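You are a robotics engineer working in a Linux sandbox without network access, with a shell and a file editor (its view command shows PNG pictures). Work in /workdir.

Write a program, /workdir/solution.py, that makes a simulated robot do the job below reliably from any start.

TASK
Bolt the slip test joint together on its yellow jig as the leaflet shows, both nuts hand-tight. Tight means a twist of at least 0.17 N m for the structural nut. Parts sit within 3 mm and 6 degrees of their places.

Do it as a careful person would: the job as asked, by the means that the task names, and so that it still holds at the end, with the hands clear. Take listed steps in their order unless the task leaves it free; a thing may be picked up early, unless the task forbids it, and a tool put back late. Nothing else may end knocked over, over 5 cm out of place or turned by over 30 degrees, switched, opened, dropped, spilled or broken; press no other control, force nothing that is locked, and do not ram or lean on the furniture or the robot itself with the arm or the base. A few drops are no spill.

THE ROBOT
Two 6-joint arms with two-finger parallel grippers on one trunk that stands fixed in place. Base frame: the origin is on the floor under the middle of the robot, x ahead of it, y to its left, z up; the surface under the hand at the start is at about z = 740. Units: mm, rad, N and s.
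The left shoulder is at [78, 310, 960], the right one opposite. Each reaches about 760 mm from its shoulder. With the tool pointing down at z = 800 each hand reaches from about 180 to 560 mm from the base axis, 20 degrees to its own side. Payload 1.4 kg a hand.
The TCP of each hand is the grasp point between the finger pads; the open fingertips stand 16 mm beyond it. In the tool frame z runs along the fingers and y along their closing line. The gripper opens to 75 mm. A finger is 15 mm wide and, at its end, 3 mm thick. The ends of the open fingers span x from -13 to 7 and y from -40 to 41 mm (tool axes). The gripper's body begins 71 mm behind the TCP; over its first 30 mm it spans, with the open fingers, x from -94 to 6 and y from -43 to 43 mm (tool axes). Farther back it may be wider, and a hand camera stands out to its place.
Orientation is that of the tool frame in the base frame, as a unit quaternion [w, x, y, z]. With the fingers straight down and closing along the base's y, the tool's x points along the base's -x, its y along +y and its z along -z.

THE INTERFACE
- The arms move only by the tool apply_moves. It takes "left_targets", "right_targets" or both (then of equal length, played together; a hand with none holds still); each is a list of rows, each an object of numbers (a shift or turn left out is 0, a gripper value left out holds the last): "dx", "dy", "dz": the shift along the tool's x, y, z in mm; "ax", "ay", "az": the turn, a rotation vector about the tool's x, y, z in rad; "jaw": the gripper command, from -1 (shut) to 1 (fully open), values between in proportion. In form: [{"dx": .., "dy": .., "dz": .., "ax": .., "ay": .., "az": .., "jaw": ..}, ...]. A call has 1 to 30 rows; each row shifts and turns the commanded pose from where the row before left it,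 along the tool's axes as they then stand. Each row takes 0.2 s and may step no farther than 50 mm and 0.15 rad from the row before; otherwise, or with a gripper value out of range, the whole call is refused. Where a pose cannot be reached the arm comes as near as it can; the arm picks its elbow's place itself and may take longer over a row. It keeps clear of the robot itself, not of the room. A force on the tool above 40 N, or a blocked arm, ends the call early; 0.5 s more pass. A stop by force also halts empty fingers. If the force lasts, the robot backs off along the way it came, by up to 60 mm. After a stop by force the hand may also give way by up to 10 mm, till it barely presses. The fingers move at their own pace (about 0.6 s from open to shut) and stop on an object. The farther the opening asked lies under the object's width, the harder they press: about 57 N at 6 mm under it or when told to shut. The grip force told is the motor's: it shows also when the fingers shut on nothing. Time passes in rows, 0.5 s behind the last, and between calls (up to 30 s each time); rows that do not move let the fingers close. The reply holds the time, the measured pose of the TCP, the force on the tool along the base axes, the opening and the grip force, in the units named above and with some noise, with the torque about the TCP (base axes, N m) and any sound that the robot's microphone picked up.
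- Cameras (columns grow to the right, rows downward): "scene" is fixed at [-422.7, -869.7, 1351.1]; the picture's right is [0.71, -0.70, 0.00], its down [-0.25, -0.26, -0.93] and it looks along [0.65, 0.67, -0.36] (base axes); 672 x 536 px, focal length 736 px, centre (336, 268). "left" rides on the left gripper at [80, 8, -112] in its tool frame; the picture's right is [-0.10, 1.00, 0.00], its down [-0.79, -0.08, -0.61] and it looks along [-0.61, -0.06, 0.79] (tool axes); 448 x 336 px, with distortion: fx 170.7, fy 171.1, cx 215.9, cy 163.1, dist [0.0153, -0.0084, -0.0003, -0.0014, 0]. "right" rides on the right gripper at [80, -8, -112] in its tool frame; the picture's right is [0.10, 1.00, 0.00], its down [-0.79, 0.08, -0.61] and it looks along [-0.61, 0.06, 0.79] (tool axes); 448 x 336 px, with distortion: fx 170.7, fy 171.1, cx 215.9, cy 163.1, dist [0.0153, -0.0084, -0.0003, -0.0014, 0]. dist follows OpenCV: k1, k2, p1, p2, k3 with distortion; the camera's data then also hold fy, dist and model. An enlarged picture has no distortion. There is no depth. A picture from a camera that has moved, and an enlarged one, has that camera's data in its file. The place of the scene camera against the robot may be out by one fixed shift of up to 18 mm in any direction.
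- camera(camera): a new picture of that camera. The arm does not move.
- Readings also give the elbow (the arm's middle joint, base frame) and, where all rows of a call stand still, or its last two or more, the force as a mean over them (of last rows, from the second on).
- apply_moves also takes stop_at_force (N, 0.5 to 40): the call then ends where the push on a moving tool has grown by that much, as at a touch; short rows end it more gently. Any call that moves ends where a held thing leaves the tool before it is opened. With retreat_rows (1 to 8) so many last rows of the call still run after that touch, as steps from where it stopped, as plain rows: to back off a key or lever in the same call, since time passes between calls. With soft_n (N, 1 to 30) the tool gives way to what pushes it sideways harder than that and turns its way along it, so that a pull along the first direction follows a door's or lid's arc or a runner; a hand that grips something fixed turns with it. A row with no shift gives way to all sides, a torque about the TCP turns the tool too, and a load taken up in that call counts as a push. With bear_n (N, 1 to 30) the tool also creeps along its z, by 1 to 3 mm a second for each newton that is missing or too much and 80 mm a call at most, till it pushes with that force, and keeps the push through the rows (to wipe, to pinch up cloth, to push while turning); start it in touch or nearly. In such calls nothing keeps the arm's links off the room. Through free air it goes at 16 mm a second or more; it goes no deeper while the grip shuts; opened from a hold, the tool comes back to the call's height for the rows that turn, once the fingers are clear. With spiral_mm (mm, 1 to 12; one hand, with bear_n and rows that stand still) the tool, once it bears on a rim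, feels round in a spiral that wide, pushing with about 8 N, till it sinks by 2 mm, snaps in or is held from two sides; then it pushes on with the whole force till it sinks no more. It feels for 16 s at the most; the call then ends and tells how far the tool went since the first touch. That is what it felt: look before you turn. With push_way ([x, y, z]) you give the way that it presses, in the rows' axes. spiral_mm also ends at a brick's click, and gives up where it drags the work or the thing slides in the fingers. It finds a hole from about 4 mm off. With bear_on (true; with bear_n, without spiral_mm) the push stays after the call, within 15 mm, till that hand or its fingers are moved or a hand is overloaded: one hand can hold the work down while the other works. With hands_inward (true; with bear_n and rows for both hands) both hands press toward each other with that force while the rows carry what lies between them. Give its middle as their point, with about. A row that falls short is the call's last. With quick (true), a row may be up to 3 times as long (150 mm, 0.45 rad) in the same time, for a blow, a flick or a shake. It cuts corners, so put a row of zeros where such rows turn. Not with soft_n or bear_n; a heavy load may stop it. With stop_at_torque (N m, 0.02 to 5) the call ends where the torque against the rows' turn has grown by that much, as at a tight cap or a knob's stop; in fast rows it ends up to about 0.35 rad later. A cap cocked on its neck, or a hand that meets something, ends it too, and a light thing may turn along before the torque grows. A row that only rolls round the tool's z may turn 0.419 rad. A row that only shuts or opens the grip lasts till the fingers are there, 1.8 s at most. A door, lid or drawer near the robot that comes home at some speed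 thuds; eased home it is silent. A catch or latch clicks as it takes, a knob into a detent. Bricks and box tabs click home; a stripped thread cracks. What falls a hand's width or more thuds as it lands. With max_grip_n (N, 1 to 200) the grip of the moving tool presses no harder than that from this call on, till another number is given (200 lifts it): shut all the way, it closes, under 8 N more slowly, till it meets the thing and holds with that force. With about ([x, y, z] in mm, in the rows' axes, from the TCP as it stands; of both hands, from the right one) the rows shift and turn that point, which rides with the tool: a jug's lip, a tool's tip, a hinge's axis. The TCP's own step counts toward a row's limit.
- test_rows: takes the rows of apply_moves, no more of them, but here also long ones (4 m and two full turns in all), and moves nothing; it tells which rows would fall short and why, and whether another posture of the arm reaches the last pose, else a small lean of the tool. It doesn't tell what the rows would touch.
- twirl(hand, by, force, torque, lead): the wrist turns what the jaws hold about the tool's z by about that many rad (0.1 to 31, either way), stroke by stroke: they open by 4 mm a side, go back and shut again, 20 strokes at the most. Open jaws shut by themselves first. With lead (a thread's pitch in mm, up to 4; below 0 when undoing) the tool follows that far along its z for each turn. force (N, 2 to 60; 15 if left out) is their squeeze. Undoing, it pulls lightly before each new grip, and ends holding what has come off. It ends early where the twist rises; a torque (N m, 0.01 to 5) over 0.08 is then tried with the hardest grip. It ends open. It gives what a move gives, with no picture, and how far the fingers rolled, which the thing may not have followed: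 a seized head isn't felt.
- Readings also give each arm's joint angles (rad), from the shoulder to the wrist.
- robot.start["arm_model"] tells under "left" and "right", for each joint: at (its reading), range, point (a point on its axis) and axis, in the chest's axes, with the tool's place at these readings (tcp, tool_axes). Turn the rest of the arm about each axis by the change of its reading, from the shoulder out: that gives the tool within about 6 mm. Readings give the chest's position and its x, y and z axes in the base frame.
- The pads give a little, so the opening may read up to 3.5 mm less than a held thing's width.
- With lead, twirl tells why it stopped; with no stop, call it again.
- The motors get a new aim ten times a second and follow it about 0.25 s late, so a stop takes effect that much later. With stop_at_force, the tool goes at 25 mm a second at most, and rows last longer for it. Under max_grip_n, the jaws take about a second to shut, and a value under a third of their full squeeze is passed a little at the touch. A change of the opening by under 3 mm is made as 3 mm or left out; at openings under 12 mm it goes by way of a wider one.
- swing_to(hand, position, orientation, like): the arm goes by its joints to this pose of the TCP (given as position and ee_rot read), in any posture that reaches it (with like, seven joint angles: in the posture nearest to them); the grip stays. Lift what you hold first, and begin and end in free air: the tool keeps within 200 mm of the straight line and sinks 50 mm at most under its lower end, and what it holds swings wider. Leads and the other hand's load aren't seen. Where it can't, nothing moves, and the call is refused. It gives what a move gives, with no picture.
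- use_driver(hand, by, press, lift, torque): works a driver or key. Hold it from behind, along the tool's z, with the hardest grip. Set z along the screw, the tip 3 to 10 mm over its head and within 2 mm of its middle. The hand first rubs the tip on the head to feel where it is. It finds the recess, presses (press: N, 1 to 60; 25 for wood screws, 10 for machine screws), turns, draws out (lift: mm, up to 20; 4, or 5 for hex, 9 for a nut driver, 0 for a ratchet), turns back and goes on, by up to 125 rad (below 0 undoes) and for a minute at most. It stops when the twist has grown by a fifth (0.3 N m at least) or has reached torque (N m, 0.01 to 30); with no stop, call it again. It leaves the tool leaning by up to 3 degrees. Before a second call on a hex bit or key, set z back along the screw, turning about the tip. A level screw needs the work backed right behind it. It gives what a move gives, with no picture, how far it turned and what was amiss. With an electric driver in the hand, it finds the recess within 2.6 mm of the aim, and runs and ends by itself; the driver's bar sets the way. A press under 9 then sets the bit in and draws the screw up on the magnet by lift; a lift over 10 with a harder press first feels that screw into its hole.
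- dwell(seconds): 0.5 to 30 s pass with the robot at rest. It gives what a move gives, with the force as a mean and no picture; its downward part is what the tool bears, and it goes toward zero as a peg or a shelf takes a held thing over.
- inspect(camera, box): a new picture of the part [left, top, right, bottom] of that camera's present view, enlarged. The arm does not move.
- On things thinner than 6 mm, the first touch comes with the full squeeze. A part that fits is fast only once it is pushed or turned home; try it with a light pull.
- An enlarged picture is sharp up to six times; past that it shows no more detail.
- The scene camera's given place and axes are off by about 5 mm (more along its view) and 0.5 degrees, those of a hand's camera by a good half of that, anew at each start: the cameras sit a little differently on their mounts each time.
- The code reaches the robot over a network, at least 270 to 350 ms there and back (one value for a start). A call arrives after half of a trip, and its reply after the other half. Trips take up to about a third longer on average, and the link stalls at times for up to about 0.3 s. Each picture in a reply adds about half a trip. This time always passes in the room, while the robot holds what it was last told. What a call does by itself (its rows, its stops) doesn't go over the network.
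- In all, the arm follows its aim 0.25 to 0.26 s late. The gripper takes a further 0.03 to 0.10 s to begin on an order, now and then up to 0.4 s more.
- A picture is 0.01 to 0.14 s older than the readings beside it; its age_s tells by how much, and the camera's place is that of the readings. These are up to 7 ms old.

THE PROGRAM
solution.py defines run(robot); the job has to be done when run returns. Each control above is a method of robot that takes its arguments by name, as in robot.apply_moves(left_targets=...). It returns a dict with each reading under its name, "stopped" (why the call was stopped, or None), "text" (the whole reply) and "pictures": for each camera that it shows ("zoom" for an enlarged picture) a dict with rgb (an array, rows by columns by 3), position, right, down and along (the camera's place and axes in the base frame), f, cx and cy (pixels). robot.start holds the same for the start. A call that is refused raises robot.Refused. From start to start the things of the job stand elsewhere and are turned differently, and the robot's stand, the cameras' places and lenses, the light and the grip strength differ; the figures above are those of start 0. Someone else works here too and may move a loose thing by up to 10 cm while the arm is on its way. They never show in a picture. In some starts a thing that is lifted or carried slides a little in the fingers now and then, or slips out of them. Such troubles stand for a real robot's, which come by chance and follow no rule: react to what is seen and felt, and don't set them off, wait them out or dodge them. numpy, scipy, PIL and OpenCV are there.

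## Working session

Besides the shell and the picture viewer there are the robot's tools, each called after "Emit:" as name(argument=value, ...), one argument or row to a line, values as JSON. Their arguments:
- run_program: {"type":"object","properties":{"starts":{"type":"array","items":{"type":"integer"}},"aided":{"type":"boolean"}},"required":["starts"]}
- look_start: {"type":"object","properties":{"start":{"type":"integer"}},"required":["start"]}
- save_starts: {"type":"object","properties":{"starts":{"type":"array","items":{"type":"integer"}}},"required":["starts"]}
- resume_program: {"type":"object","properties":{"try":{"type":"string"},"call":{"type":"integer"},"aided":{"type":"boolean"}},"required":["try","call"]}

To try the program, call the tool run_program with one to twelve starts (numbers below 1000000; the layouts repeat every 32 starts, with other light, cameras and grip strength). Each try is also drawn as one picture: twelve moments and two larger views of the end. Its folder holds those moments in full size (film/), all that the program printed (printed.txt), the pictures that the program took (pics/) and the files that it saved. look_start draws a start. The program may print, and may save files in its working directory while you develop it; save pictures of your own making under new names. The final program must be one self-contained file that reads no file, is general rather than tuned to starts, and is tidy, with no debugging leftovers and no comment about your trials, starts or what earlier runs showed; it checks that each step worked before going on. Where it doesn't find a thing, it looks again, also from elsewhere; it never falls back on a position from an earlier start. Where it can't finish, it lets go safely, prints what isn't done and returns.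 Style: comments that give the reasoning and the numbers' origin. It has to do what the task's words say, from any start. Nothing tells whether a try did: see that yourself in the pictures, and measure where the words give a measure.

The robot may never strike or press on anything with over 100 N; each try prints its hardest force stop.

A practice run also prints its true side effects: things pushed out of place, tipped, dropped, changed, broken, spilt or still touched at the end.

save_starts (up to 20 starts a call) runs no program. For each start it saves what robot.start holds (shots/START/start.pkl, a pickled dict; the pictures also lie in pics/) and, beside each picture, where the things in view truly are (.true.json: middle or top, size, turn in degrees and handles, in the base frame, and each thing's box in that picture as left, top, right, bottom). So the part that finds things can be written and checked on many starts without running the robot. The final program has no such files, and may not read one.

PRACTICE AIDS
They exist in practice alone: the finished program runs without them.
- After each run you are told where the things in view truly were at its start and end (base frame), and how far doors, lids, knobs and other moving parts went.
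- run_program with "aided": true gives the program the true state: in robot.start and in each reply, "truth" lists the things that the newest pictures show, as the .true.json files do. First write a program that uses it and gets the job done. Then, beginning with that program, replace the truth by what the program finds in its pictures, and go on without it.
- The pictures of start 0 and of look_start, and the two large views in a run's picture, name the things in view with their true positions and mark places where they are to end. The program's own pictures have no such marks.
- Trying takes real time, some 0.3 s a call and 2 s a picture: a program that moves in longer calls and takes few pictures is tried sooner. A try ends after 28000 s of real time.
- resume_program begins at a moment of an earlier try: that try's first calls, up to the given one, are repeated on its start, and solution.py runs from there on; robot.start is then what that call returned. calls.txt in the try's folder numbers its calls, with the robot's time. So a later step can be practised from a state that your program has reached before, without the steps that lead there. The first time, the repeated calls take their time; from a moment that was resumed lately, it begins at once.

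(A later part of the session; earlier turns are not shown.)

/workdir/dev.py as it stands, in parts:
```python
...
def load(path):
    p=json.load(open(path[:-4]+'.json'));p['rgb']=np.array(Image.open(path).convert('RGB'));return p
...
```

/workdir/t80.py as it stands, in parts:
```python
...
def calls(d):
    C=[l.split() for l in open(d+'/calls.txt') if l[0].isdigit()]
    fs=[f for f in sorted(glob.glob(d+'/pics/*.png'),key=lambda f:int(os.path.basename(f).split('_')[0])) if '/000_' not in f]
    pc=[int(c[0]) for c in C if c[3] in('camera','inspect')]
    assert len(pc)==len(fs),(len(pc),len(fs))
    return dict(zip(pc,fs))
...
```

Emit:
run_program(
  starts=[1016,1017,1018,1019,1020,1021,1022,1023,1024,1025,1026,1027],
)

```text
start 1016: the program ran to its end; ended at 1349 s after 660 calls; force stops 0; side effects: none; picture: runs/026_start1016/film.png
truly, at the start (base frame, mm): cover plate middle [433.0, 181.0, 761.0], turned -90.0 degrees; cover plate middle [513.0, 181.0, 761.0], turned -90.0 degrees; pull plate middle [593.0, 181.0, 763.0], turned 90.0 degrees; pull plate middle [673.0, 181.0, 763.0], turned -90.0 degrees; structural bolt middle [464.0, -409.0, 776.0], turned -99.0 degrees; hardened washer middle [484.0, -274.0, 760.0], turned -94.0 degrees; hardened washer middle [554.0, -279.0, 760.0], turned -94.0 degrees; structural bolt middle [731.0, -396.0, 750.0], turned 95.0 degrees; hardened washer middle [479.0, -344.0, 760.0], turned -94.0 degrees; hardened washer middle [549.0, -348.0, 760.0], turned -94.0 degrees; structural nut middle [543.0, -426.0, 754.0], turned 0.0 degrees; structural nut middle [585.0, -421.0, 754.0], turned -94.0 degrees; yellow duster middle [503.0, 435.0, 756.0], its own corners [[500.0, 408.0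, 740.0], [565.0, 372.0, 757.0], [562.0, 496.0, 711.0], [425.0, 455.0, 741.0]], 24% lying open; bolt board middle [569.0, -350.0, 750.0], turned -94.0 degrees; blue t-shirt middle [611.0, -584.0, 790.0], its own corners (two of the hem, then the upper outer ends) [[653.0, -488.0, 746.0], [635.0, -518.0, 745.0], [571.0, -487.0, 774.0], [585.0, -489.0, 748.0]], the middle of its top edge [590.0, -640.0, 825.0], 12% lying open; laundry tub middle [605.0, -588.0, 780.0], turned -90.0 degrees
truly, at the end (base frame, mm): cover plate middle [551.0, -100.0, 773.0], turned -91.0 degrees; cover plate middle [550.0, -101.0, 789.0], turned -90.0 degrees; pull plate middle [550.0, -37.0, 781.0], turned 90.0 degrees; pull plate middle [550.0, -162.0, 781.0], turned -90.0 degrees; structural bolt middle [550.0, -70.0, 784.0], turned -34.0 degrees; hardened washer middle [550.0, -130.0, 794.0], turned -76.0 degrees; structural bolt middle [550.0, -130.0, 784.0], turned 85.0 degrees; hardened washer middle [550.0, -70.0, 794.0], turned -60.0 degrees; structural nut middle [550.0, -70.0, 803.0], turned 54.0 degrees; structural nut middle [550.0, -130.0, 803.0], turned -65.0 degrees; yellow duster middle [503.0, 435.0, 756.0], its own corners [[500.0, 408.0, 740.0], [565.0, 372.0, 757.0], [562.0, 496.0, 711.0], [425.0, 455.0, 741.0]], 24% lying open; bolt board middle [569.0, -350.0, 750.0], turned -94.0 degrees; blue t-shirt middle [611.0, -584.0, 790.0], its own corners (two of the hem, then the upper outer ends) [[653.0, -488.0, 746.0], [635.0, -518.0, 745.0], [571.0, -487.0, 774.0], [585.0, -489.0, 748.0]], the middle of its top edge [590.0, -640.0, 825.0], 12% lying open; laundry tub middle [605.0, -588.0, 780.0], turned -90.0 degrees

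start 1017: the program ran to its end; ended at 1190 s after 614 calls; force stops 0; side effects: none; picture: runs/026_start1017/film.png
truly, at the start (base frame, mm): cover plate middle [434.0, 246.0, 761.0], turned -91.0 degrees; cover plate middle [514.0, 245.0, 761.0], turned -91.0 degrees; pull plate middle [594.0, 244.0, 763.0], turned 89.0 degrees; pull plate middle [674.0, 243.0, 763.0], turned -91.0 degrees; structural bolt middle [644.0, -341.0, 776.0], turned 29.0 degrees; hardened washer middle [470.0, -185.0, 760.0], turned -90.0 degrees; hardened washer middle [540.0, -185.0, 760.0], turned -90.0 degrees; structural bolt middle [380.0, -318.0, 768.0], turned -97.0 degrees; hardened washer middle [470.0, -255.0, 760.0], turned -90.0 degrees; hardened washer middle [540.0, -255.0, 760.0], turned -90.0 degrees; structural nut middle [490.0, -325.0, 754.0], turned -90.0 degrees; structural nut middle [580.0, -325.0, 754.0], turned -90.0 degrees; plate board middle [554.0, 244.0, 749.0], turned -91.0 degrees; slip joint jig middle [550.0, 0.0, 762.0], turned -90.0 degrees; blue t-shirt middle [611.0, -484.0, 790.0], its own corners (two of the hem, then the upper outer ends) [[653.0, -388.0, 746.0], [635.0, -418.0, 745.0], [571.0, -387.0, 774.0], [585.0, -389.0, 748.0]], the middle of its top edge [590.0, -540.0, 825.0], 12% lying open; laundry tub middle [605.0, -488.0, 780.0], turned -90.0 degrees
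truly, at the end (base frame, mm): cover plate middle [550.0, -1.0, 789.0], turned -90.0 degrees; cover plate middle [551.0, 1.0, 773.0], turned -90.0 degrees; pull plate middle [550.0, 62.0, 781.0], turned 90.0 degrees; pull plate middle [550.0, -61.0, 781.0], turned -90.0 degrees; structural bolt middle [550.0, -30.0, 784.0], turned 85.0 degrees; structural bolt middle [550.0, 30.0, 784.0], turned -154.0 degrees; hardened washer middle [549.0, -30.0, 794.0], turned -38.0 degrees; hardened washer middle [550.0, 30.0, 794.0], turned -99.0 degrees; structural nut middle [550.0, -30.0, 803.0], turned -2.0 degrees; structural nut middle [550.0, 30.0, 803.0], turned -42.0 degrees; yellow duster middle [503.0, 535.0, 756.0], its own corners [[500.0, 508.0, 740.0], [565.0, 472.0, 757.0], [562.0, 596.0, 711.0], [425.0, 555.0, 741.0]], 24% lying open; blue t-shirt middle [611.0, -484.0, 790.0], its own corners (two of the hem, then the upper outer ends) [[653.0, -388.0, 746.0], [635.0, -418.0, 745.0], [571.0, -387.0, 774.0], [585.0, -389.0, 748.0]], the middle of its top edge [590.0, -540.0, 825.0], 12% lying open; laundry tub middle [605.0, -488.0, 780.0], turned -90.0 degrees; bolt board middle [560.0, -255.0, 750.0], turned -90.0 degrees; plate board middle [554.0, 244.0, 749.0], turned -91.0 degrees

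start 1018: the program ran to its end; ended at 1462 s after 663 calls; force stops 0; side effects: none; picture: runs/026_start1018/film.png
truly, at the start (base frame, mm): cover plate middle [432.0, 268.0, 761.0], turned -87.0 degrees; cover plate middle [511.0, 273.0, 761.0], turned -87.0 degrees; pull plate middle [591.0, 278.0, 763.0], turned 93.0 degrees; pull plate middle [671.0, 282.0, 763.0], turned -87.0 degrees; structural bolt middle [625.0, -342.0, 776.0], turned -36.0 degrees; hardened washer middle [470.0, -185.0, 760.0], turned -90.0 degrees; hardened washer middle [540.0, -185.0, 760.0], turned -90.0 degrees; structural bolt middle [702.0, -267.0, 768.0], turned -79.0 degrees; hardened washer middle [470.0, -255.0, 760.0], turned -90.0 degrees; hardened washer middle [540.0, -255.0, 760.0], turned -90.0 degrees; structural nut middle [490.0, -325.0, 754.0], turned -90.0 degrees; structural nut middle [580.0, -325.0, 754.0], turned -90.0 degrees; plate board middle [551.0, 275.0, 749.0], turned -87.0 degrees; slip joint jig middle [550.0, 0.0, 762.0], turned -90.0 degrees; blue t-shirt middle [611.0, -484.0, 790.0], its own corners (two of the hem, then the upper outer ends) [[653.0, -388.0, 746.0], [635.0, -418.0, 745.0], [571.0, -387.0, 774.0], [585.0, -389.0, 748.0]], the middle of its top edge [590.0, -540.0, 825.0], 12% lying open; laundry tub middle [605.0, -488.0, 780.0], turned -90.0 degrees
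truly, at the end (base frame, mm): cover plate middle [549.0, 0.0, 789.0], turned -90.0 degrees; cover plate middle [549.0, 1.0, 773.0], turned -90.0 degrees; pull plate middle [550.0, 63.0, 781.0], turned 90.0 degrees; pull plate middle [550.0, -61.0, 781.0], turned -90.0 degrees; structural bolt middle [550.0, 30.0, 784.0], turned 26.0 degrees; hardened washer middle [549.0, 30.0, 794.0], turned -31.0 degrees; structural bolt middle [550.0, -30.0, 784.0], turned -35.0 degrees; hardened washer middle [550.0, -30.0, 794.0], turned -22.0 degrees; structural nut middle [550.0, -30.0, 803.0], turned -59.0 degrees; structural nut middle [550.0, 30.0, 803.0], turned -58.0 degrees; yellow duster middle [503.0, 535.0, 756.0], its own corners [[500.0, 508.0, 740.0], [565.0, 472.0, 757.0], [562.0, 596.0, 711.0], [425.0, 555.0, 741.0]], 24% lying open; blue t-shirt middle [611.0, -484.0, 790.0], its own corners (two of the hem, then the upper outer ends) [[653.0, -388.0, 746.0], [635.0, -418.0, 745.0], [571.0, -387.0, 774.0], [585.0, -389.0, 748.0]], the middle of its top edge [590.0, -540.0, 825.0], 12% lying open; laundry tub middle [605.0, -488.0, 780.0], turned -90.0 degrees; plate board middle [551.0, 275.0, 749.0], turned -87.0 degrees; bolt board middle [560.0, -255.0, 750.0], turned -90.0 degrees

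start 1019: the program ran to its end; ended at 1292 s after 628 calls; force stops 0; side effects: none; picture: runs/026_start1019/film.png
truly, at the start (base frame, mm): cover plate middle [435.0, 318.0, 761.0], turned -92.0 degrees; cover plate middle [515.0, 316.0, 761.0], turned -92.0 degrees; pull plate middle [595.0, 314.0, 763.0], turned 88.0 degrees; pull plate middle [675.0, 312.0, 763.0], turned -92.0 degrees; structural bolt middle [647.0, -55.0, 768.0], turned -74.0 degrees; hardened washer middle [464.0, -141.0, 760.0], turned -88.0 degrees; hardened washer middle [534.0, -139.0, 760.0], turned -88.0 degrees; structural bolt middle [772.0, -189.0, 768.0], turned 0.0 degrees; hardened washer middle [466.0, -211.0, 760.0], turned -88.0 degrees; hardened washer middle [536.0, -209.0, 760.0], turned -88.0 degrees; structural nut middle [489.0, -280.0, 754.0], turned -88.0 degrees; structural nut middle [579.0, -277.0, 754.0], turned -88.0 degrees; plate board middle [555.0, 315.0, 749.0], turned -92.0 degrees; slip joint jig middle [550.0, 50.0, 762.0], turned -90.0 degrees; blue t-shirt middle [611.0, -434.0, 790.0], its own corners (two of the hem, then the upper outer ends) [[653.0, -338.0, 746.0], [635.0, -368.0, 745.0], [571.0, -337.0, 774.0], [585.0, -339.0, 748.0]], the middle of its top edge [590.0, -490.0, 825.0], 12% lying open; laundry tub middle [605.0, -438.0, 780.0], turned -90.0 degrees
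truly, at the end (base frame, mm): cover plate middle [551.0, 50.0, 789.0], turned 90.0 degrees; cover plate middle [551.0, 51.0, 773.0], turned 90.0 degrees; pull plate middle [551.0, 112.0, 781.0], turned 90.0 degrees; pull plate middle [550.0, -11.0, 781.0], turned -90.0 degrees; structural bolt middle [550.0, 80.0, 784.0], turned -34.0 degrees; structural bolt middle [550.0, 20.0, 784.0], turned 25.0 degrees; hardened washer middle [550.0, 20.0, 794.0], turned -30.0 degrees; hardened washer middle [550.0, 80.0, 794.0], turned -74.0 degrees; structural nut middle [550.0, 80.0, 803.0], turned 15.0 degrees; structural nut middle [550.0, 20.0, 803.0], turned 6.0 degrees; yellow duster middle [503.0, 585.0, 756.0], its own corners [[500.0, 558.0, 740.0], [565.0, 522.0, 757.0], [562.0, 646.0, 711.0], [425.0, 605.0, 741.0]], 24% lying open; blue t-shirt middle [611.0, -434.0, 790.0], its own corners (two of the hem, then the upper outer ends) [[653.0, -338.0, 746.0], [635.0, -368.0, 745.0], [571.0, -337.0, 774.0], [585.0, -339.0, 748.0]], the middle of its top edge [590.0, -490.0, 825.0], 12% lying open; plate board middle [555.0, 315.0, 749.0], turned -92.0 degrees; laundry tub middle [605.0, -438.0, 780.0], turned -90.0 degrees

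start 1020: the program ran to its end; ended at 1269 s after 630 calls; force stops 0; side effects: none; picture: runs/026_start1020/film.png
truly, at the start (base frame, mm): cover plate middle [432.0, 312.0, 761.0], turned -93.0 degrees; cover plate middle [511.0, 308.0, 761.0], turned -93.0 degrees; pull plate middle [591.0, 304.0, 763.0], turned 87.0 degrees; pull plate middle [671.0, 300.0, 763.0], turned -93.0 degrees; structural bolt middle [677.0, 121.0, 768.0], turned -24.0 degrees; hardened washer middle [469.0, -122.0, 760.0], turned -91.0 degrees; hardened washer middle [539.0, -123.0, 760.0], turned -91.0 degrees; structural bolt middle [661.0, -276.0, 776.0], turned 153.0 degrees; hardened washer middle [468.0, -192.0, 760.0], turned -91.0 degrees; hardened washer middle [538.0, -193.0, 760.0], turned -91.0 degrees; structural nut middle [486.0, -262.0, 754.0], turned -91.0 degrees; structural nut middle [534.0, -270.0, 754.0], turned 54.0 degrees; plate board middle [551.0, 306.0, 749.0], turned -93.0 degrees; slip joint jig middle [550.0, 50.0, 762.0], turned -90.0 degrees; blue t-shirt middle [611.0, -434.0, 790.0], its own corners (two of the hem, then the upper outer ends) [[653.0, -338.0, 746.0], [635.0, -368.0, 745.0], [571.0, -337.0, 774.0], [585.0, -339.0, 748.0]], the middle of its top edge [590.0, -490.0, 825.0], 12% lying open; laundry tub middle [605.0, -438.0, 780.0], turned -90.0 degrees
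truly, at the end (base frame, mm): cover plate middle [550.0, 51.0, 789.0], turned 90.0 degrees; cover plate middle [550.0, 49.0, 773.0], turned 89.0 degrees; pull plate middle [550.0, 112.0, 781.0], turned 90.0 degrees; pull plate middle [550.0, -12.0, 781.0], turned -90.0 degrees; structural bolt middle [550.0, 20.0, 784.0], turned -35.0 degrees; hardened washer middle [550.0, 81.0, 794.0], turned -52.0 degrees; structural bolt middle [550.0, 80.0, 784.0], turned -154.0 degrees; hardened washer middle [550.0, 20.0, 794.0], turned -129.0 degrees; structural nut middle [550.0, 20.0, 803.0], turned -61.0 degrees; structural nut middle [550.0, 80.0, 803.0], turned 128.0 degrees; yellow duster middle [503.0, 585.0, 756.0], its own corners [[500.0, 558.0, 740.0], [565.0, 522.0, 757.0], [562.0, 646.0, 711.0], [425.0, 605.0, 741.0]], 24% lying open; blue t-shirt middle [611.0, -434.0, 790.0], its own corners (two of the hem, then the upper outer ends) [[653.0, -338.0, 746.0], [635.0, -368.0, 745.0], [571.0, -337.0, 774.0], [585.0, -339.0, 748.0]], the middle of its top edge [590.0, -490.0, 825.0], 12% lying open; plate board middle [551.0, 306.0, 749.0], turned -93.0 degrees; laundry tub middle [605.0, -438.0, 780.0], turned -90.0 degrees

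start 1021: the program ran to its end; ended at 1250 s after 630 calls; force stops 0; side effects: none; picture: runs/026_start1021/film.png
truly, at the start (base frame, mm): cover plate middle [428.0, 280.0, 761.0], turned -86.0 degrees; cover plate middle [508.0, 285.0, 761.0], turned -86.0 degrees; pull plate middle [588.0, 289.0, 763.0], turned 94.0 degrees; pull plate middle [668.0, 294.0, 763.0], turned -86.0 degrees; structural bolt middle [657.0, 121.0, 768.0], turned 81.0 degrees; hardened washer middle [482.0, -173.0, 760.0], turned -93.0 degrees; hardened washer middle [552.0, -176.0, 760.0], turned -93.0 degrees; structural bolt middle [649.0, -332.0, 776.0], turned 19.0 degrees; hardened washer middle [479.0, -243.0, 760.0], turned -93.0 degrees; hardened washer middle [549.0, -246.0, 760.0], turned -93.0 degrees; structural nut middle [496.0, -314.0, 754.0], turned -93.0 degrees; structural nut middle [539.0, -323.0, 754.0], turned 24.0 degrees; yellow duster middle [503.0, 535.0, 756.0], its own corners [[500.0, 508.0, 740.0], [565.0, 472.0, 757.0], [562.0, 596.0, 711.0], [425.0, 555.0, 741.0]], 24% lying open; blue t-shirt middle [611.0, -484.0, 790.0], its own corners (two of the hem, then the upper outer ends) [[653.0, -388.0, 746.0], [635.0, -418.0, 745.0], [571.0, -387.0, 774.0], [585.0, -389.0, 748.0]], the middle of its top edge [590.0, -540.0, 825.0], 12% lying open; laundry tub middle [605.0, -488.0, 780.0], turned -90.0 degrees; plate board middle [548.0, 287.0, 749.0], turned -86.0 degrees
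truly, at the end (base frame, mm): cover plate middle [550.0, 1.0, 789.0], turned -90.0 degrees; cover plate middle [550.0, 1.0, 773.0], turned -90.0 degrees; pull plate middle [550.0, 62.0, 781.0], turned 90.0 degrees; pull plate middle [550.0, -62.0, 781.0], turned -90.0 degrees; structural bolt middle [550.0, -30.0, 784.0], turned 85.0 degrees; hardened washer middle [550.0, 30.0, 794.0], turned -128.0 degrees; structural bolt middle [550.0, 30.0, 784.0], turned 86.0 degrees; hardened washer middle [550.0, -30.0, 794.0], turned -113.0 degrees; structural nut middle [550.0, -30.0, 803.0], turned -57.0 degrees; structural nut middle [550.0, 30.0, 803.0], turned 59.0 degrees; yellow duster middle [503.0, 535.0, 756.0], its own corners [[500.0, 508.0, 740.0], [565.0, 472.0, 757.0], [562.0, 596.0, 711.0], [425.0, 555.0, 741.0]], 24% lying open; blue t-shirt middle [611.0, -484.0, 790.0], its own corners (two of the hem, then the upper outer ends) [[653.0, -388.0, 746.0], [635.0, -418.0, 745.0], [571.0, -387.0, 774.0], [585.0, -389.0, 748.0]], the middle of its top edge [590.0, -540.0, 825.0], 12% lying open; plate board middle [548.0, 287.0, 749.0], turned -86.0 degrees; laundry tub middle [605.0, -488.0, 780.0], turned -90.0 degrees; bolt board middle [569.0, -247.0, 750.0], turned -93.0 degrees

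start 1022: the program ran to its end; ended at 1199 s after 615 calls; force stops 0; side effects: none; picture: runs/026_start1022/film.png
truly, at the start (base frame, mm): cover plate middle [433.0, 245.0, 761.0], turned -89.0 degrees; cover plate middle [513.0, 247.0, 761.0], turned -89.0 degrees; pull plate middle [593.0, 248.0, 763.0], turned 91.0 degrees; pull plate middle [673.0, 249.0, 763.0], turned -89.0 degrees; structural bolt middle [609.0, -187.0, 776.0], turned -90.0 degrees; hardened washer middle [470.0, -185.0, 760.0], turned -90.0 degrees; hardened washer middle [540.0, -185.0, 760.0], turned -90.0 degrees; structural bolt middle [655.0, -74.0, 768.0], turned 178.0 degrees; hardened washer middle [470.0, -255.0, 760.0], turned -90.0 degrees; hardened washer middle [540.0, -255.0, 760.0], turned -90.0 degrees; structural nut middle [490.0, -325.0, 754.0], turned -90.0 degrees; structural nut middle [566.0, -331.0, 754.0], turned 31.0 degrees; yellow duster middle [503.0, 535.0, 756.0], its own corners [[500.0, 508.0, 740.0], [565.0, 472.0, 757.0], [562.0, 596.0, 711.0], [425.0, 555.0, 741.0]], 24% lying open; blue t-shirt middle [611.0, -484.0, 790.0], its own corners (two of the hem, then the upper outer ends) [[653.0, -388.0, 746.0], [635.0, -418.0, 745.0], [571.0, -387.0, 774.0], [585.0, -389.0, 748.0]], the middle of its top edge [590.0, -540.0, 825.0], 12% lying open; laundry tub middle [605.0, -488.0, 780.0], turned -90.0 degrees; plate board middle [553.0, 247.0, 749.0], turned -89.0 degrees
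truly, at the end (base frame, mm): cover plate middle [550.0, 0.0, 789.0], turned -91.0 degrees; cover plate middle [550.0, 1.0, 773.0], turned -91.0 degrees; pull plate middle [551.0, 62.0, 781.0], turned 90.0 degrees; pull plate middle [550.0, -62.0, 781.0], turned -91.0 degrees; structural bolt middle [550.0, 30.0, 784.0], turned -94.0 degrees; hardened washer middle [551.0, 30.0, 794.0], turned -129.0 degrees; structural bolt middle [550.0, -30.0, 784.0], turned -155.0 degrees; hardened washer middle [550.0, -30.0, 794.0], turned -24.0 degrees; structural nut middle [550.0, 30.0, 803.0], turned 1.0 degrees; structural nut middle [550.0, -30.0, 803.0], turned 117.0 degrees; yellow duster middle [503.0, 535.0, 756.0], its own corners [[500.0, 508.0, 740.0], [565.0, 472.0, 757.0], [562.0, 596.0, 711.0], [425.0, 555.0, 741.0]], 24% lying open; blue t-shirt middle [611.0, -484.0, 790.0], its own corners (two of the hem, then the upper outer ends) [[653.0, -388.0, 746.0], [635.0, -418.0, 745.0], [571.0, -387.0, 774.0], [585.0, -389.0, 748.0]], the middle of its top edge [590.0, -540.0, 825.0], 12% lying open; laundry tub middle [605.0, -488.0, 780.0], turned -90.0 degrees; plate board middle [553.0, 247.0, 749.0], turned -89.0 degrees; bolt board middle [560.0, -255.0, 750.0], turned -90.0 degrees

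start 1023: the program ran to its end; ended at 1276 s after 641 calls; force stops 0; side effects: none; picture: runs/026_start1023/film.png
truly, at the start (base frame, mm): cover plate middle [425.0, 214.0, 761.0], turned -93.0 degrees; cover plate middle [505.0, 211.0, 761.0], turned -93.0 degrees; pull plate middle [585.0, 207.0, 763.0], turned 87.0 degrees; pull plate middle [665.0, 203.0, 763.0], turned -93.0 degrees; structural bolt middle [659.0, -128.0, 768.0], turned 32.0 degrees; hardened washer middle [470.0, -235.0, 760.0], turned -90.0 degrees; hardened washer middle [540.0, -235.0, 760.0], turned -90.0 degrees; structural bolt middle [458.0, -391.0, 776.0], turned 174.0 degrees; hardened washer middle [470.0, -305.0, 760.0], turned -90.0 degrees; hardened washer middle [540.0, -305.0, 760.0], turned -90.0 degrees; structural nut middle [534.0, -380.0, 754.0], turned 150.0 degrees; structural nut middle [580.0, -375.0, 754.0], turned -90.0 degrees; yellow duster middle [503.0, 485.0, 756.0], its own corners [[500.0, 458.0, 740.0], [565.0, 422.0, 757.0], [562.0, 546.0, 711.0], [425.0, 505.0, 741.0]], 24% lying open; plate board middle [545.0, 209.0, 749.0], turned -93.0 degrees; blue t-shirt middle [611.0, -534.0, 790.0], its own corners (two of the hem, then the upper outer ends) [[653.0, -438.0, 746.0], [635.0, -468.0, 745.0], [571.0, -437.0, 774.0], [585.0, -439.0, 748.0]], the middle of its top edge [590.0, -590.0, 825.0], 12% lying open; laundry tub middle [605.0, -538.0, 780.0], turned -90.0 degrees
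truly, at the end (base frame, mm): cover plate middle [550.0, -51.0, 773.0], turned -90.0 degrees; cover plate middle [551.0, -50.0, 789.0], turned -89.0 degrees; pull plate middle [550.0, 12.0, 781.0], turned 90.0 degrees; pull plate middle [550.0, -112.0, 781.0], turned -90.0 degrees; structural bolt middle [550.0, -80.0, 784.0], turned 25.0 degrees; hardened washer middle [550.0, -80.0, 794.0], turned -121.0 degrees; hardened washer middle [550.0, -20.0, 794.0], turned -70.0 degrees; structural bolt middle [550.0, -20.0, 784.0], turned -94.0 degrees; structural nut middle [550.0, -80.0, 803.0], turned -125.0 degrees; structural nut middle [550.0, -20.0, 803.0], turned -54.0 degrees; yellow duster middle [503.0, 485.0, 756.0], its own corners [[500.0, 458.0, 740.0], [565.0, 422.0, 757.0], [562.0, 546.0, 711.0], [425.0, 505.0, 741.0]], 24% lying open; blue t-shirt middle [611.0, -534.0, 790.0], its own corners (two of the hem, then the upper outer ends) [[653.0, -438.0, 746.0], [635.0, -468.0, 745.0], [571.0, -437.0, 774.0], [585.0, -439.0, 748.0]], the middle of its top edge [590.0, -590.0, 825.0], 12% lying open; bolt board middle [560.0, -305.0, 750.0], turned -90.0 degrees; laundry tub middle [605.0, -538.0, 780.0], turned -90.0 degrees; plate board middle [545.0, 209.0, 749.0], turned -93.0 degrees

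start 1024: the program ran to its end; ended at 1334 s after 691 calls; force stops 0; side effects: none; picture: runs/026_start1024/film.png
truly, at the start (base frame, mm): cover plate middle [425.0, 186.0, 761.0], turned -91.0 degrees; cover plate middle [505.0, 184.0, 761.0], turned -91.0 degrees; pull plate middle [585.0, 183.0, 763.0], turned 89.0 degrees; pull plate middle [665.0, 182.0, 763.0], turned -91.0 degrees; structural bolt middle [360.0, -270.0, 768.0], turned 103.0 degrees; hardened washer middle [483.0, -232.0, 760.0], turned -94.0 degrees; hardened washer middle [553.0, -236.0, 760.0], turned -94.0 degrees; structural bolt middle [722.0, -269.0, 750.0], turned 84.0 degrees; hardened washer middle [479.0, -302.0, 760.0], turned -94.0 degrees; hardened washer middle [548.0, -306.0, 760.0], turned -94.0 degrees; structural nut middle [494.0, -373.0, 754.0], turned -94.0 degrees; structural nut middle [539.0, -373.0, 754.0], turned -68.0 degrees; yellow duster middle [503.0, 485.0, 756.0], its own corners [[500.0, 458.0, 740.0], [565.0, 422.0, 757.0], [562.0, 546.0, 711.0], [425.0, 505.0, 741.0]], 24% lying open; blue t-shirt middle [611.0, -534.0, 790.0], its own corners (two of the hem, then the upper outer ends) [[653.0, -438.0, 746.0], [635.0, -468.0, 745.0], [571.0, -437.0, 774.0], [585.0, -439.0, 748.0]], the middle of its top edge [590.0, -590.0, 825.0], 12% lying open; laundry tub middle [605.0, -538.0, 780.0], turned -90.0 degrees; bolt board middle [568.0, -307.0, 750.0], turned -94.0 degrees
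truly, at the end (base frame, mm): cover plate middle [550.0, -51.0, 773.0], turned -91.0 degrees; cover plate middle [550.0, -50.0, 789.0], turned -90.0 degrees; pull plate middle [550.0, 12.0, 781.0], turned 90.0 degrees; pull plate middle [551.0, -112.0, 781.0], turned -90.0 degrees; structural bolt middle [550.0, -20.0, 784.0], turned -154.0 degrees; hardened washer middle [550.0, -20.0, 794.0], turned -75.0 degrees; structural bolt middle [550.0, -80.0, 784.0], turned 85.0 degrees; hardened washer middle [550.0, -80.0, 794.0], turned -47.0 degrees; structural nut middle [550.0, -80.0, 803.0], turned -61.0 degrees; structural nut middle [550.0, -20.0, 803.0], turned 0.0 degrees; yellow duster middle [503.0, 485.0, 756.0], its own corners [[500.0, 458.0, 740.0], [565.0, 422.0, 757.0], [562.0, 546.0, 711.0], [425.0, 505.0, 741.0]], 24% lying open; blue t-shirt middle [611.0, -534.0, 790.0], its own corners (two of the hem, then the upper outer ends) [[653.0, -438.0, 746.0], [635.0, -468.0, 745.0], [571.0, -437.0, 774.0], [585.0, -439.0, 748.0]], the middle of its top edge [590.0, -590.0, 825.0], 12% lying open; bolt board middle [568.0, -307.0, 750.0], turned -94.0 degrees; laundry tub middle [605.0, -538.0, 780.0], turned -90.0 degrees

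start 1025: the program ran to its end; ended at 1394 s after 699 calls; force stops 0; side effects: none; picture: runs/026_start1025/film.png
truly, at the start (base frame, mm): cover plate middle [435.0, 296.0, 761.0], turned -92.0 degrees; cover plate middle [515.0, 294.0, 761.0], turned -92.0 degrees; pull plate middle [595.0, 291.0, 763.0], turned 88.0 degrees; pull plate middle [675.0, 289.0, 763.0], turned -92.0 degrees; structural bolt middle [759.0, -212.0, 768.0], turned -128.0 degrees; hardened washer middle [461.0, -137.0, 760.0], turned -87.0 degrees; hardened washer middle [531.0, -133.0, 760.0], turned -87.0 degrees; structural bolt middle [724.0, -293.0, 768.0], turned -174.0 degrees; hardened washer middle [464.0, -207.0, 760.0], turned -87.0 degrees; hardened washer middle [534.0, -203.0, 760.0], turned -87.0 degrees; structural nut middle [497.0, -283.0, 754.0], turned 80.0 degrees; structural nut middle [581.0, -280.0, 754.0], turned -74.0 degrees; yellow duster middle [503.0, 585.0, 756.0], its own corners [[500.0, 558.0, 740.0], [565.0, 522.0, 757.0], [562.0, 646.0, 711.0], [425.0, 605.0, 741.0]], 24% lying open; blue t-shirt middle [611.0, -434.0, 790.0], its own corners (two of the hem, then the upper outer ends) [[653.0, -338.0, 746.0], [635.0, -368.0, 745.0], [571.0, -337.0, 774.0], [585.0, -339.0, 748.0]], the middle of its top edge [590.0, -490.0, 825.0], 12% lying open; laundry tub middle [605.0, -438.0, 780.0], turned -90.0 degrees
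truly, at the end (base frame, mm): cover plate middle [550.0, 51.0, 789.0], turned 90.0 degrees; cover plate middle [550.0, 51.0, 773.0], turned 90.0 degrees; pull plate middle [549.0, 112.0, 781.0], turned 90.0 degrees; pull plate middle [550.0, -12.0, 781.0], turned -90.0 degrees; structural bolt middle [550.0, 20.0, 784.0], turned -155.0 degrees; structural bolt middle [550.0, 80.0, 784.0], turned -94.0 degrees; hardened washer middle [550.0, 20.0, 794.0], turned -41.0 degrees; hardened washer middle [550.0, 80.0, 794.0], turned -28.0 degrees; structural nut middle [550.0, 20.0, 803.0], turned 176.0 degrees; structural nut middle [550.0, 80.0, 803.0], turned 15.0 degrees; yellow duster middle [503.0, 585.0, 756.0], its own corners [[500.0, 558.0, 740.0], [565.0, 522.0, 757.0], [562.0, 646.0, 711.0], [425.0, 605.0, 741.0]], 24% lying open; blue t-shirt middle [611.0, -434.0, 790.0], its own corners (two of the hem, then the upper outer ends) [[653.0, -338.0, 746.0], [635.0, -368.0, 745.0], [571.0, -337.0, 774.0], [585.0, -339.0, 748.0]], the middle of its top edge [590.0, -490.0, 825.0], 12% lying open; laundry tub middle [605.0, -438.0, 780.0], turned -90.0 degrees; plate board middle [555.0, 293.0, 749.0], turned -92.0 degrees

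start 1026: the program ran to its end; ended at 1330 s after 662 calls; force stops 0; side effects: none; picture: runs/026_start1026/film.png
truly, at the start (base frame, mm): cover plate middle [428.0, 188.0, 761.0], turned -83.0 degrees; cover plate middle [507.0, 197.0, 761.0], turned -83.0 degrees; pull plate middle [586.0, 207.0, 763.0], turned 97.0 degrees; pull plate middle [666.0, 216.0, 763.0], turned -83.0 degrees; structural bolt middle [716.0, -390.0, 750.0], turned 94.0 degrees; hardened washer middle [470.0, -235.0, 760.0], turned -90.0 degrees; hardened washer middle [540.0, -235.0, 760.0], turned -90.0 degrees; structural bolt middle [403.0, -299.0, 768.0], turned -65.0 degrees; hardened washer middle [470.0, -305.0, 760.0], turned -90.0 degrees; hardened washer middle [540.0, -305.0, 760.0], turned -90.0 degrees; structural nut middle [490.0, -375.0, 754.0], turned -90.0 degrees; structural nut middle [580.0, -375.0, 754.0], turned -90.0 degrees; yellow duster middle [503.0, 485.0, 756.0], its own corners [[500.0, 458.0, 740.0], [565.0, 422.0, 757.0], [562.0, 546.0, 711.0], [425.0, 505.0, 741.0]], 24% lying open; blue t-shirt middle [611.0, -534.0, 790.0], its own corners (two of the hem, then the upper outer ends) [[653.0, -438.0, 746.0], [635.0, -468.0, 745.0], [571.0, -437.0, 774.0], [585.0, -439.0, 748.0]], the middle of its top edge [590.0, -590.0, 825.0], 12% lying open; laundry tub middle [605.0, -538.0, 780.0], turned -90.0 degrees; bolt board middle [560.0, -305.0, 750.0], turned -90.0 degrees
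truly, at the end (base frame, mm): cover plate middle [551.0, -50.0, 773.0], turned -90.0 degrees; cover plate middle [550.0, -51.0, 789.0], turned -90.0 degrees; pull plate middle [551.0, 12.0, 781.0], turned 90.0 degrees; pull plate middle [550.0, -112.0, 781.0], turned -90.0 degrees; structural bolt middle [550.0, -80.0, 784.0], turned 85.0 degrees; hardened washer middle [550.0, -80.0, 794.0], turned -72.0 degrees; hardened washer middle [550.0, -20.0, 794.0], turned -50.0 degrees; structural nut middle [550.0, -80.0, 803.0], turned -70.0 degrees; structural nut middle [550.0, -20.0, 803.0], turned -54.0 degrees; yellow duster middle [503.0, 485.0, 756.0], its own corners [[500.0, 458.0, 740.0], [565.0, 422.0, 757.0], [562.0, 546.0, 711.0], [425.0, 505.0, 741.0]], 24% lying open; bolt board middle [560.0, -305.0, 750.0], turned -90.0 degrees; blue t-shirt middle [611.0, -534.0, 790.0], its own corners (two of the hem, then the upper outer ends) [[653.0, -438.0, 746.0], [635.0, -468.0, 745.0], [571.0, -437.0, 774.0], [585.0, -439.0, 748.0]], the middle of its top edge [590.0, -590.0, 825.0], 12% lying open; laundry tub middle [605.0, -538.0, 780.0], turned -90.0 degrees

start 1027: the program ran to its end; ended at 1275 s after 638 calls; force stops 0; side effects: none; picture: runs/026_start1027/film.png
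truly, at the start (base frame, mm): cover plate middle [429.0, 182.0, 761.0], turned -84.0 degrees; cover plate middle [509.0, 191.0, 761.0], turned -84.0 degrees; pull plate middle [588.0, 200.0, 763.0], turned 96.0 degrees; pull plate middle [668.0, 209.0, 763.0], turned -84.0 degrees; structural bolt middle [655.0, -309.0, 776.0], turned 149.0 degrees; hardened washer middle [461.0, -285.0, 760.0], turned -93.0 degrees; hardened washer middle [531.0, -288.0, 760.0], turned -93.0 degrees; structural bolt middle [383.0, -313.0, 768.0], turned 56.0 degrees; hardened washer middle [458.0, -354.0, 760.0], turned -93.0 degrees; hardened washer middle [528.0, -358.0, 760.0], turned -93.0 degrees; structural nut middle [488.0, -404.0, 754.0], turned -6.0 degrees; structural nut middle [564.0, -429.0, 754.0], turned -93.0 degrees; yellow duster middle [503.0, 435.0, 756.0], its own corners [[500.0, 408.0, 740.0], [565.0, 372.0, 757.0], [562.0, 496.0, 711.0], [425.0, 455.0, 741.0]], 24% lying open; bolt board middle [548.0, -359.0, 750.0], turned -93.0 degrees; blue t-shirt middle [611.0, -584.0, 790.0], its own corners (two of the hem, then the upper outer ends) [[653.0, -488.0, 746.0], [635.0, -518.0, 745.0], [571.0, -487.0, 774.0], [585.0, -489.0, 748.0]], the middle of its top edge [590.0, -640.0, 825.0], 12% lying open; laundry tub middle [605.0, -588.0, 780.0], turned -90.0 degrees
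truly, at the end (base frame, mm): cover plate middle [550.0, -100.0, 773.0], turned -91.0 degrees; cover plate middle [550.0, -101.0, 789.0], turned -90.0 degrees; pull plate middle [550.0, -37.0, 781.0], turned 90.0 degrees; pull plate middle [550.0, -161.0, 781.0], turned -90.0 degrees; structural bolt middle [550.0, -130.0, 784.0], turned 145.0 degrees; structural bolt middle [550.0, -70.0, 784.0], turned 146.0 degrees; hardened washer middle [550.0, -130.0, 794.0], turned -63.0 degrees; hardened washer middle [550.0, -70.0, 794.0], turned -63.0 degrees; structural nut middle [550.0, -70.0, 803.0], turned 53.0 degrees; structural nut middle [550.0, -130.0, 803.0], turned -4.0 degrees; yellow duster middle [503.0, 435.0, 756.0], its own corners [[500.0, 408.0, 740.0], [565.0, 372.0, 757.0], [562.0, 496.0, 711.0], [425.0, 455.0, 741.0]], 24% lying open; bolt board middle [548.0, -359.0, 750.0], turned -93.0 degrees; blue t-shirt middle [611.0, -584.0, 790.0], its own corners (two of the hem, then the upper outer ends) [[653.0, -488.0, 746.0], [635.0, -518.0, 745.0], [571.0, -487.0, 774.0], [585.0, -489.0, 748.0]], the middle of its top edge [590.0, -640.0, 825.0], 12% lying open; laundry tub middle [605.0, -588.0, 780.0], turned -90.0 degrees
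```

```bash
cd /workdir; cmp solution.py final_v8.py && for d in runs/026_start*; do echo $d $(wc -c < $d/printed.txt) $(wc -l < $d/calls.txt); done; ls runs/026_start1018 runs/026_start1018/film; sed -n '1,6p;300,312p' runs/026_start1018/calls.txt | cut -c1-220; cat t80.py | head -20
```

```text
runs/026_start1016 0 660
runs/026_start1017 0 614
runs/026_start1018 0 663
runs/026_start1019 0 628
runs/026_start1020 0 630
runs/026_start1021 0 630
runs/026_start1022 0 615
runs/026_start1023 0 641
runs/026_start1024 0 691
runs/026_start1025 0 699
runs/026_start1026 0 662
runs/026_start1027 0 638
runs/026_start1018:
calls.txt
film
film.png
pics
printed.txt
solution.py

runs/026_start1018/film:
00_0s.png
01_38s.png
02_94s.png
03_161s.png
04_229s.png
05_329s.png
06_475s.png
07_663s.png
08_862s.png
09_1068s.png
10_1254s.png
11_1462s.png
1 4.2 s apply_moves
2 4.5 s inspect
3 5.2 s camera
4 10.5 s apply_moves
5 10.8 s camera
6 14.2 s inspect
300 683.1 s apply_moves
301 683.4 s inspect
302 685.2 s apply_moves
303 685.5 s inspect
304 687.2 s apply_moves
305 689.7 s apply_moves
306 690.0 s inspect
307 695.9 s apply_moves
308 696.2 s camera
309 696.8 s inspect
310 698.4 s apply_moves
311 698.7 s inspect
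312 700.2 s apply_moves
from dev import *
def calls(d):
    C=[l.split() for l in open(d+'/calls.txt') if l[0].isdigit()]
    fs=[f for f in sorted(glob.glob(d+'/pics/*.png'),key=lambda f:int(os.path.basename(f).split('_')[0])) if '/000_' not in f]
    pc=[int(c[0]) for c in C if c[3] in('camera','inspect')]
    assert len(pc)==len(fs),(len(pc),len(fs))
    return dict(zip(pc,fs))
if __name__=='__main__':
    F=calls(sys.argv[1]);sheet([load(F[int(k)])['rgb'] for k in sys.argv[3:]],int(sys.argv[2]),'v/b.png')
    for k in sys.argv[3:]: print(k,F[int(k)].split('/')[-1],load(F[int(k)])['position'])
```

View /workdir/runs/026_start1018/film.png

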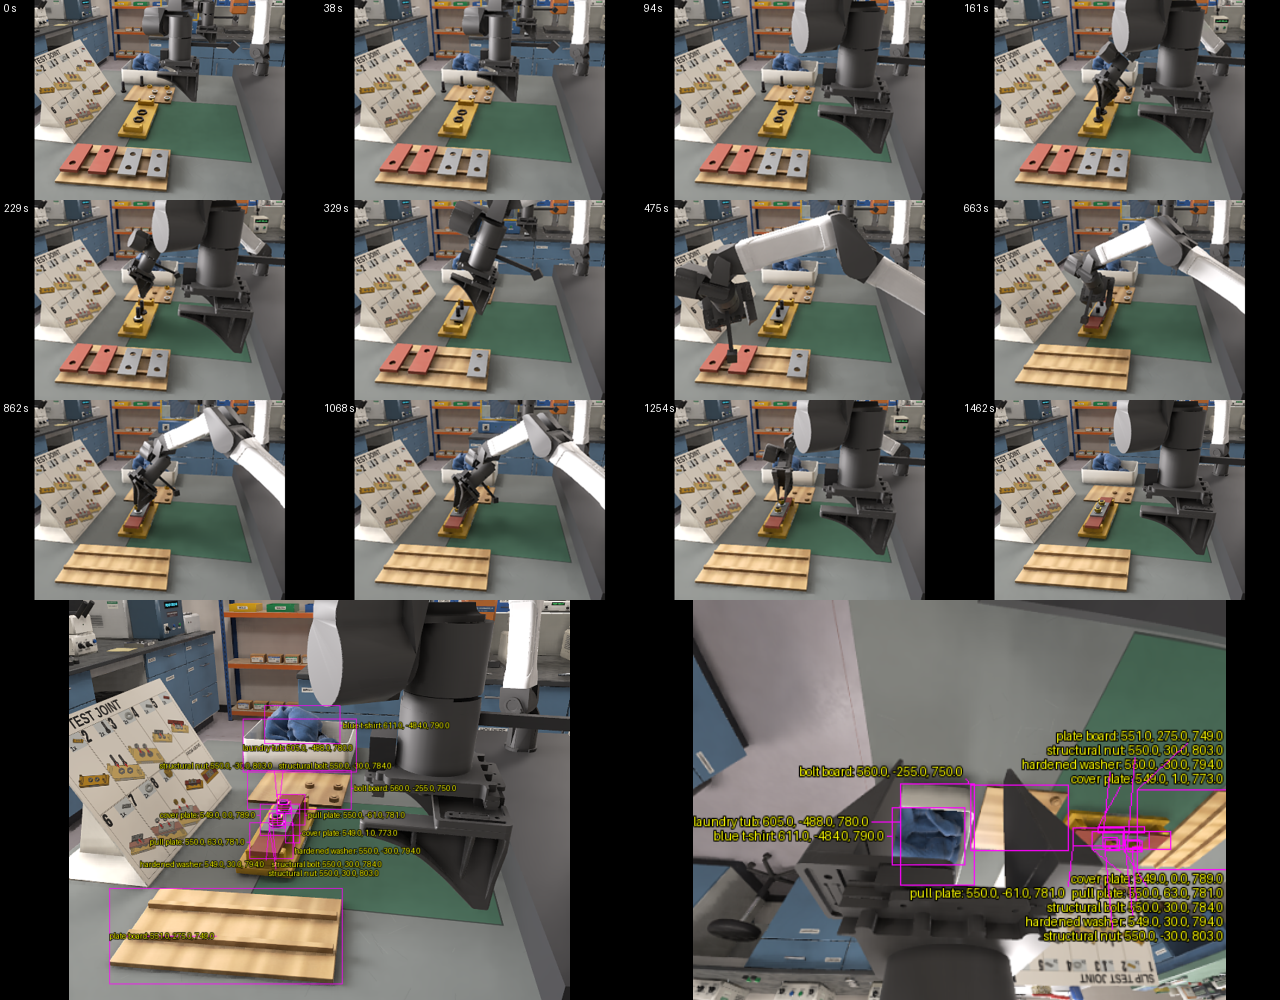

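```bash
cd /workdir && cat > t91.py <<'E'
import sys,glob,json,os,numpy as np
for d in sorted(glob.glob(sys.argv[1])):
    C=[l.split() for l in open(d+'/calls.txt') if l[0].isdigit()]
    fs=[f for f in sorted(glob.glob(d+'/pics/*.json'),key=lambda f:int(os.path.basename(f).split('_')[0])) if '/000_' not in f and 'true' not in f]
    pc=[c for c in C if c[3] in('camera','inspect')];assert len(pc)==len(fs)
    J=[json.load(open(f)) for f in fs];f0=next(j['f'] for j in J if 'dist' in j)
    tiles=[]
    for k,(c,j) in enumerate(zip(pc,J)):
        if 'dist' in j: f0=j['f']
        elif abs(j['f']/f0-2.24)<.012 and j['cy']>340 and j['cy']<385: tiles.append((int(c[0]),float(c[1])))
    groups=[]
    for n,t in tiles:
        if groups and n-groups[-1][1]<9: groups[-1][1]=n
        else: groups.append([n,n,t])
    print(d[-4:],groups)
E
python t91.py 'runs/026_start*'
```

```text
1016 [[6, 23, 15.1], [212, 212, 415.6], [285, 285, 554.3]]
1017 [[6, 23, 14.8], [323, 323, 565.1]]
1018 [[6, 28, 14.2], [158, 195, 307.2], [503, 503, 1107.9]]
1019 [[6, 23, 14.6], [206, 206, 401.6]]
1020 [[6, 11, 13.9], [20, 25, 47.7]]
1021 [[6, 11, 14.2], [20, 25, 47.5]]
1022 [[6, 23, 14.9]]
1023 [[6, 23, 15.4]]
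1024 [[6, 23, 15.7]]
1025 [[6, 23, 14.7]]
1026 [[6, 23, 15.3], [379, 379, 718.6], [450, 450, 886.9]]
1027 [[6, 23, 15.7], [397, 397, 719.8]]
```

```bash
cd /workdir && sed -n '140,200p' runs/026_start1018/calls.txt | awk '{printf "%s:%s:%s ", $1,$2,substr($4,1,3)}'; echo; python t80.py runs/026_start1018 3 $(awk '$1>=144 && $1<=160 && ($4=="inspect"||$4=="camera"){printf "%s ",$1}' runs/026_start1018/calls.txt | cut -d' ' -f1-9)
```

```text
140:275.2:cam 141:276.0:ins 142:278.7:app 143:279.0:ins 144:281.0:app 145:281.3:ins 146:283.5:app 147:283.9:ins 148:287.1:app 149:287.4:ins 150:291.1:app 151:291.4:ins 152:293.7:app 153:296.4:app 154:296.7:ins 155:300.5:app 156:306.2:app 157:306.6:cam 158:307.2:ins 159:311.2:ins 160:313.2:ins 161:329.1:app 162:329.5:cam 163:330.2:ins 164:334.4:ins 165:336.3:ins 166:351.9:app 167:352.2:cam 168:352.9:ins 169:356.9:ins 170:358.9:ins 171:375.9:app 172:376.2:cam 173:376.8:ins 174:379.6:ins 175:381.1:ins 176:400.3:ins 177:402.8:app 178:403.1:cam 179:403.8:ins 180:406.4:ins 181:408.4:ins 182:421.7:app 183:422.0:cam 184:422.7:ins 185:425.6:ins 186:426.9:ins 187:450.1:ins 188:460.0:ins 189:475.2:app 190:475.5:cam 191:476.1:ins 192:477.6:ins 193:483.1:app 194:483.4:cam 195:484.1:ins 196:497.0:app 197:497.4:cam 198:498.1:ins 199:501.3:app 200:501.7:ins 
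145 174_zoom.png [552.0, 144.2, 863.4]
147 176_zoom.png [553.5, 143.5, 852.4]
149 178_zoom.png [553.0, 141.8, 838.6]
151 181_zoom.png [553.8, 141.7, 804.0]
154 184_zoom.png [559.8, 162.6, 861.8]
157 187_left.png [304.9, 269.9, 1025.4]
158 189_zoom.png [304.9, 269.9, 1025.4]
159 190_zoom.png [304.8, 269.9, 1025.4]
160 191_zoom.png [304.8, 270.0, 1025.4]
```

View /workdir/v/b.png

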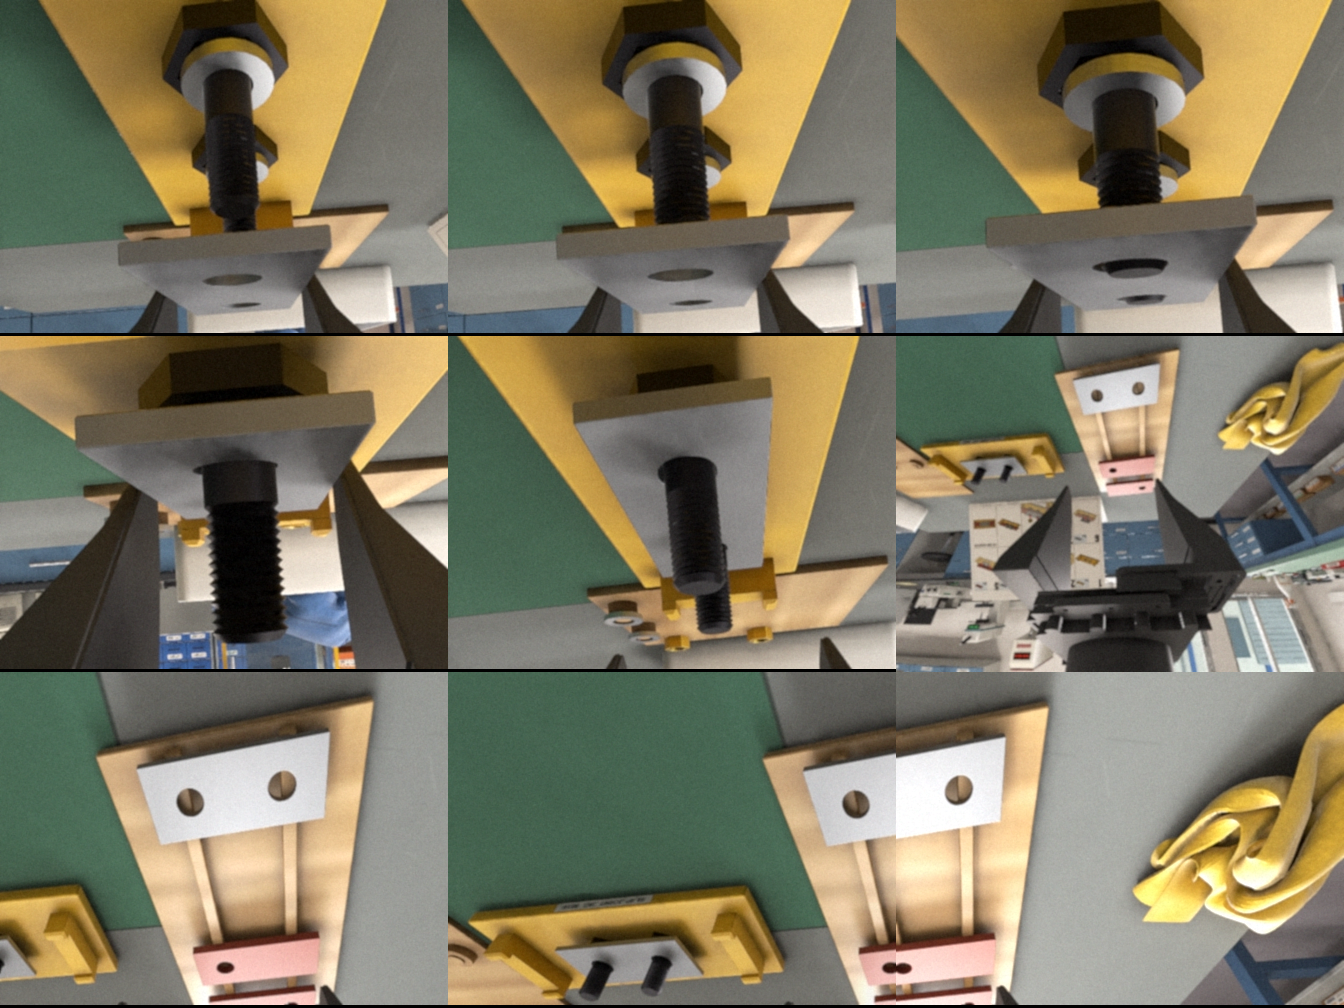

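```bash
cd /workdir && cat t85.py; ls shots | head -50 | tr '\n' ' '
```

```text
from replay import *
import copy
if not os.path.exists('/tmp/j1011.pkl'):
    R,job=make('runs/021_start1011',1011);job.survey();fitted_up_to(job,7)
    S=job.scene;S.remove(S.loose(COVER)[0]);al=S.things+S.spares
    pickle.dump(dict(mean=S.belief.mean,cov=S.belief.covariance,n=len(S.things),things=[(t.kind.name,t.block,t.origin,t.base and al.index(t.base)) for t in al],arms=[(a.mount,a.mount_doubt) for a in job.arms]),open('/tmp/j1011.pkl','wb'))
def fresh():
    R,job=make('runs/021_start1011',1011);d=pickle.load(open('/tmp/j1011.pkl','rb'));S=job.scene;K={k.name:k for k in (JIG,TRAY,RACK,TUB,LEAFLET,BOLT,WASHER,NUT,COVER,PULL)}
    al=[Thing(S.belief) for _ in d['things']];S.belief.mean,S.belief.covariance=d['mean'],d['cov']
    for t,(k,b,o,base) in zip(al,d['things']): t.kind,t.block,t.origin,t.base=K[k],b,o,None if base is None else al[base]
    S.things,S.spares=al[:d['n']],al[d['n']:];job.jig=S.loose(JIG)[0];job.checked=list(job.arms)
    for a,(m,md) in zip(job.arms,d['arms']): a.mount,a.mount_doubt=m,md
    return R,job
if __name__=='__main__':
    R,job=fresh();R.n=276;VERB[0]=True;pl=Scene.plausible
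    def plaus(s,arm,view,paint,kind,T,bare):
        r=pl(s,arm,view,paint,kind,T,bare)
        if np.linalg.norm(T[:2,3]-(487,-4))<25: dbg('      near',T[:3,3],yaw_of(T)/DEG,r)
        return r
    Scene.plausible=plaus
    for arm in (job.left,job.left,job.right,job.right)[:int(sys.argv[1])]:
        p=load(R.F[min(k for k in R.F if k>R.n)]);arm=job.left if R.F[min(k for k in R.F if k>R.n)].endswith('left.png') else job.right
        job.scan(job.overlook(490,0,arm)[0],NEEDED,True)
0 1 10 1000 1001 1002 1003 1004 1005 1006 1007 1008 1009 1010 1011 1012 1013 1014 1015 11 12 13 14 15 16 17 18 19 2 20 21 22 23 24 25 26 27 28 29 3 30 31 4 5 6 7 8 9 
```

Emit:
save_starts(
  starts=[1018],
)

```text
shots/1018: start.pkl, pics/000_scene.true.json, pics/000_right.true.json, pics/000_left.true.json
```

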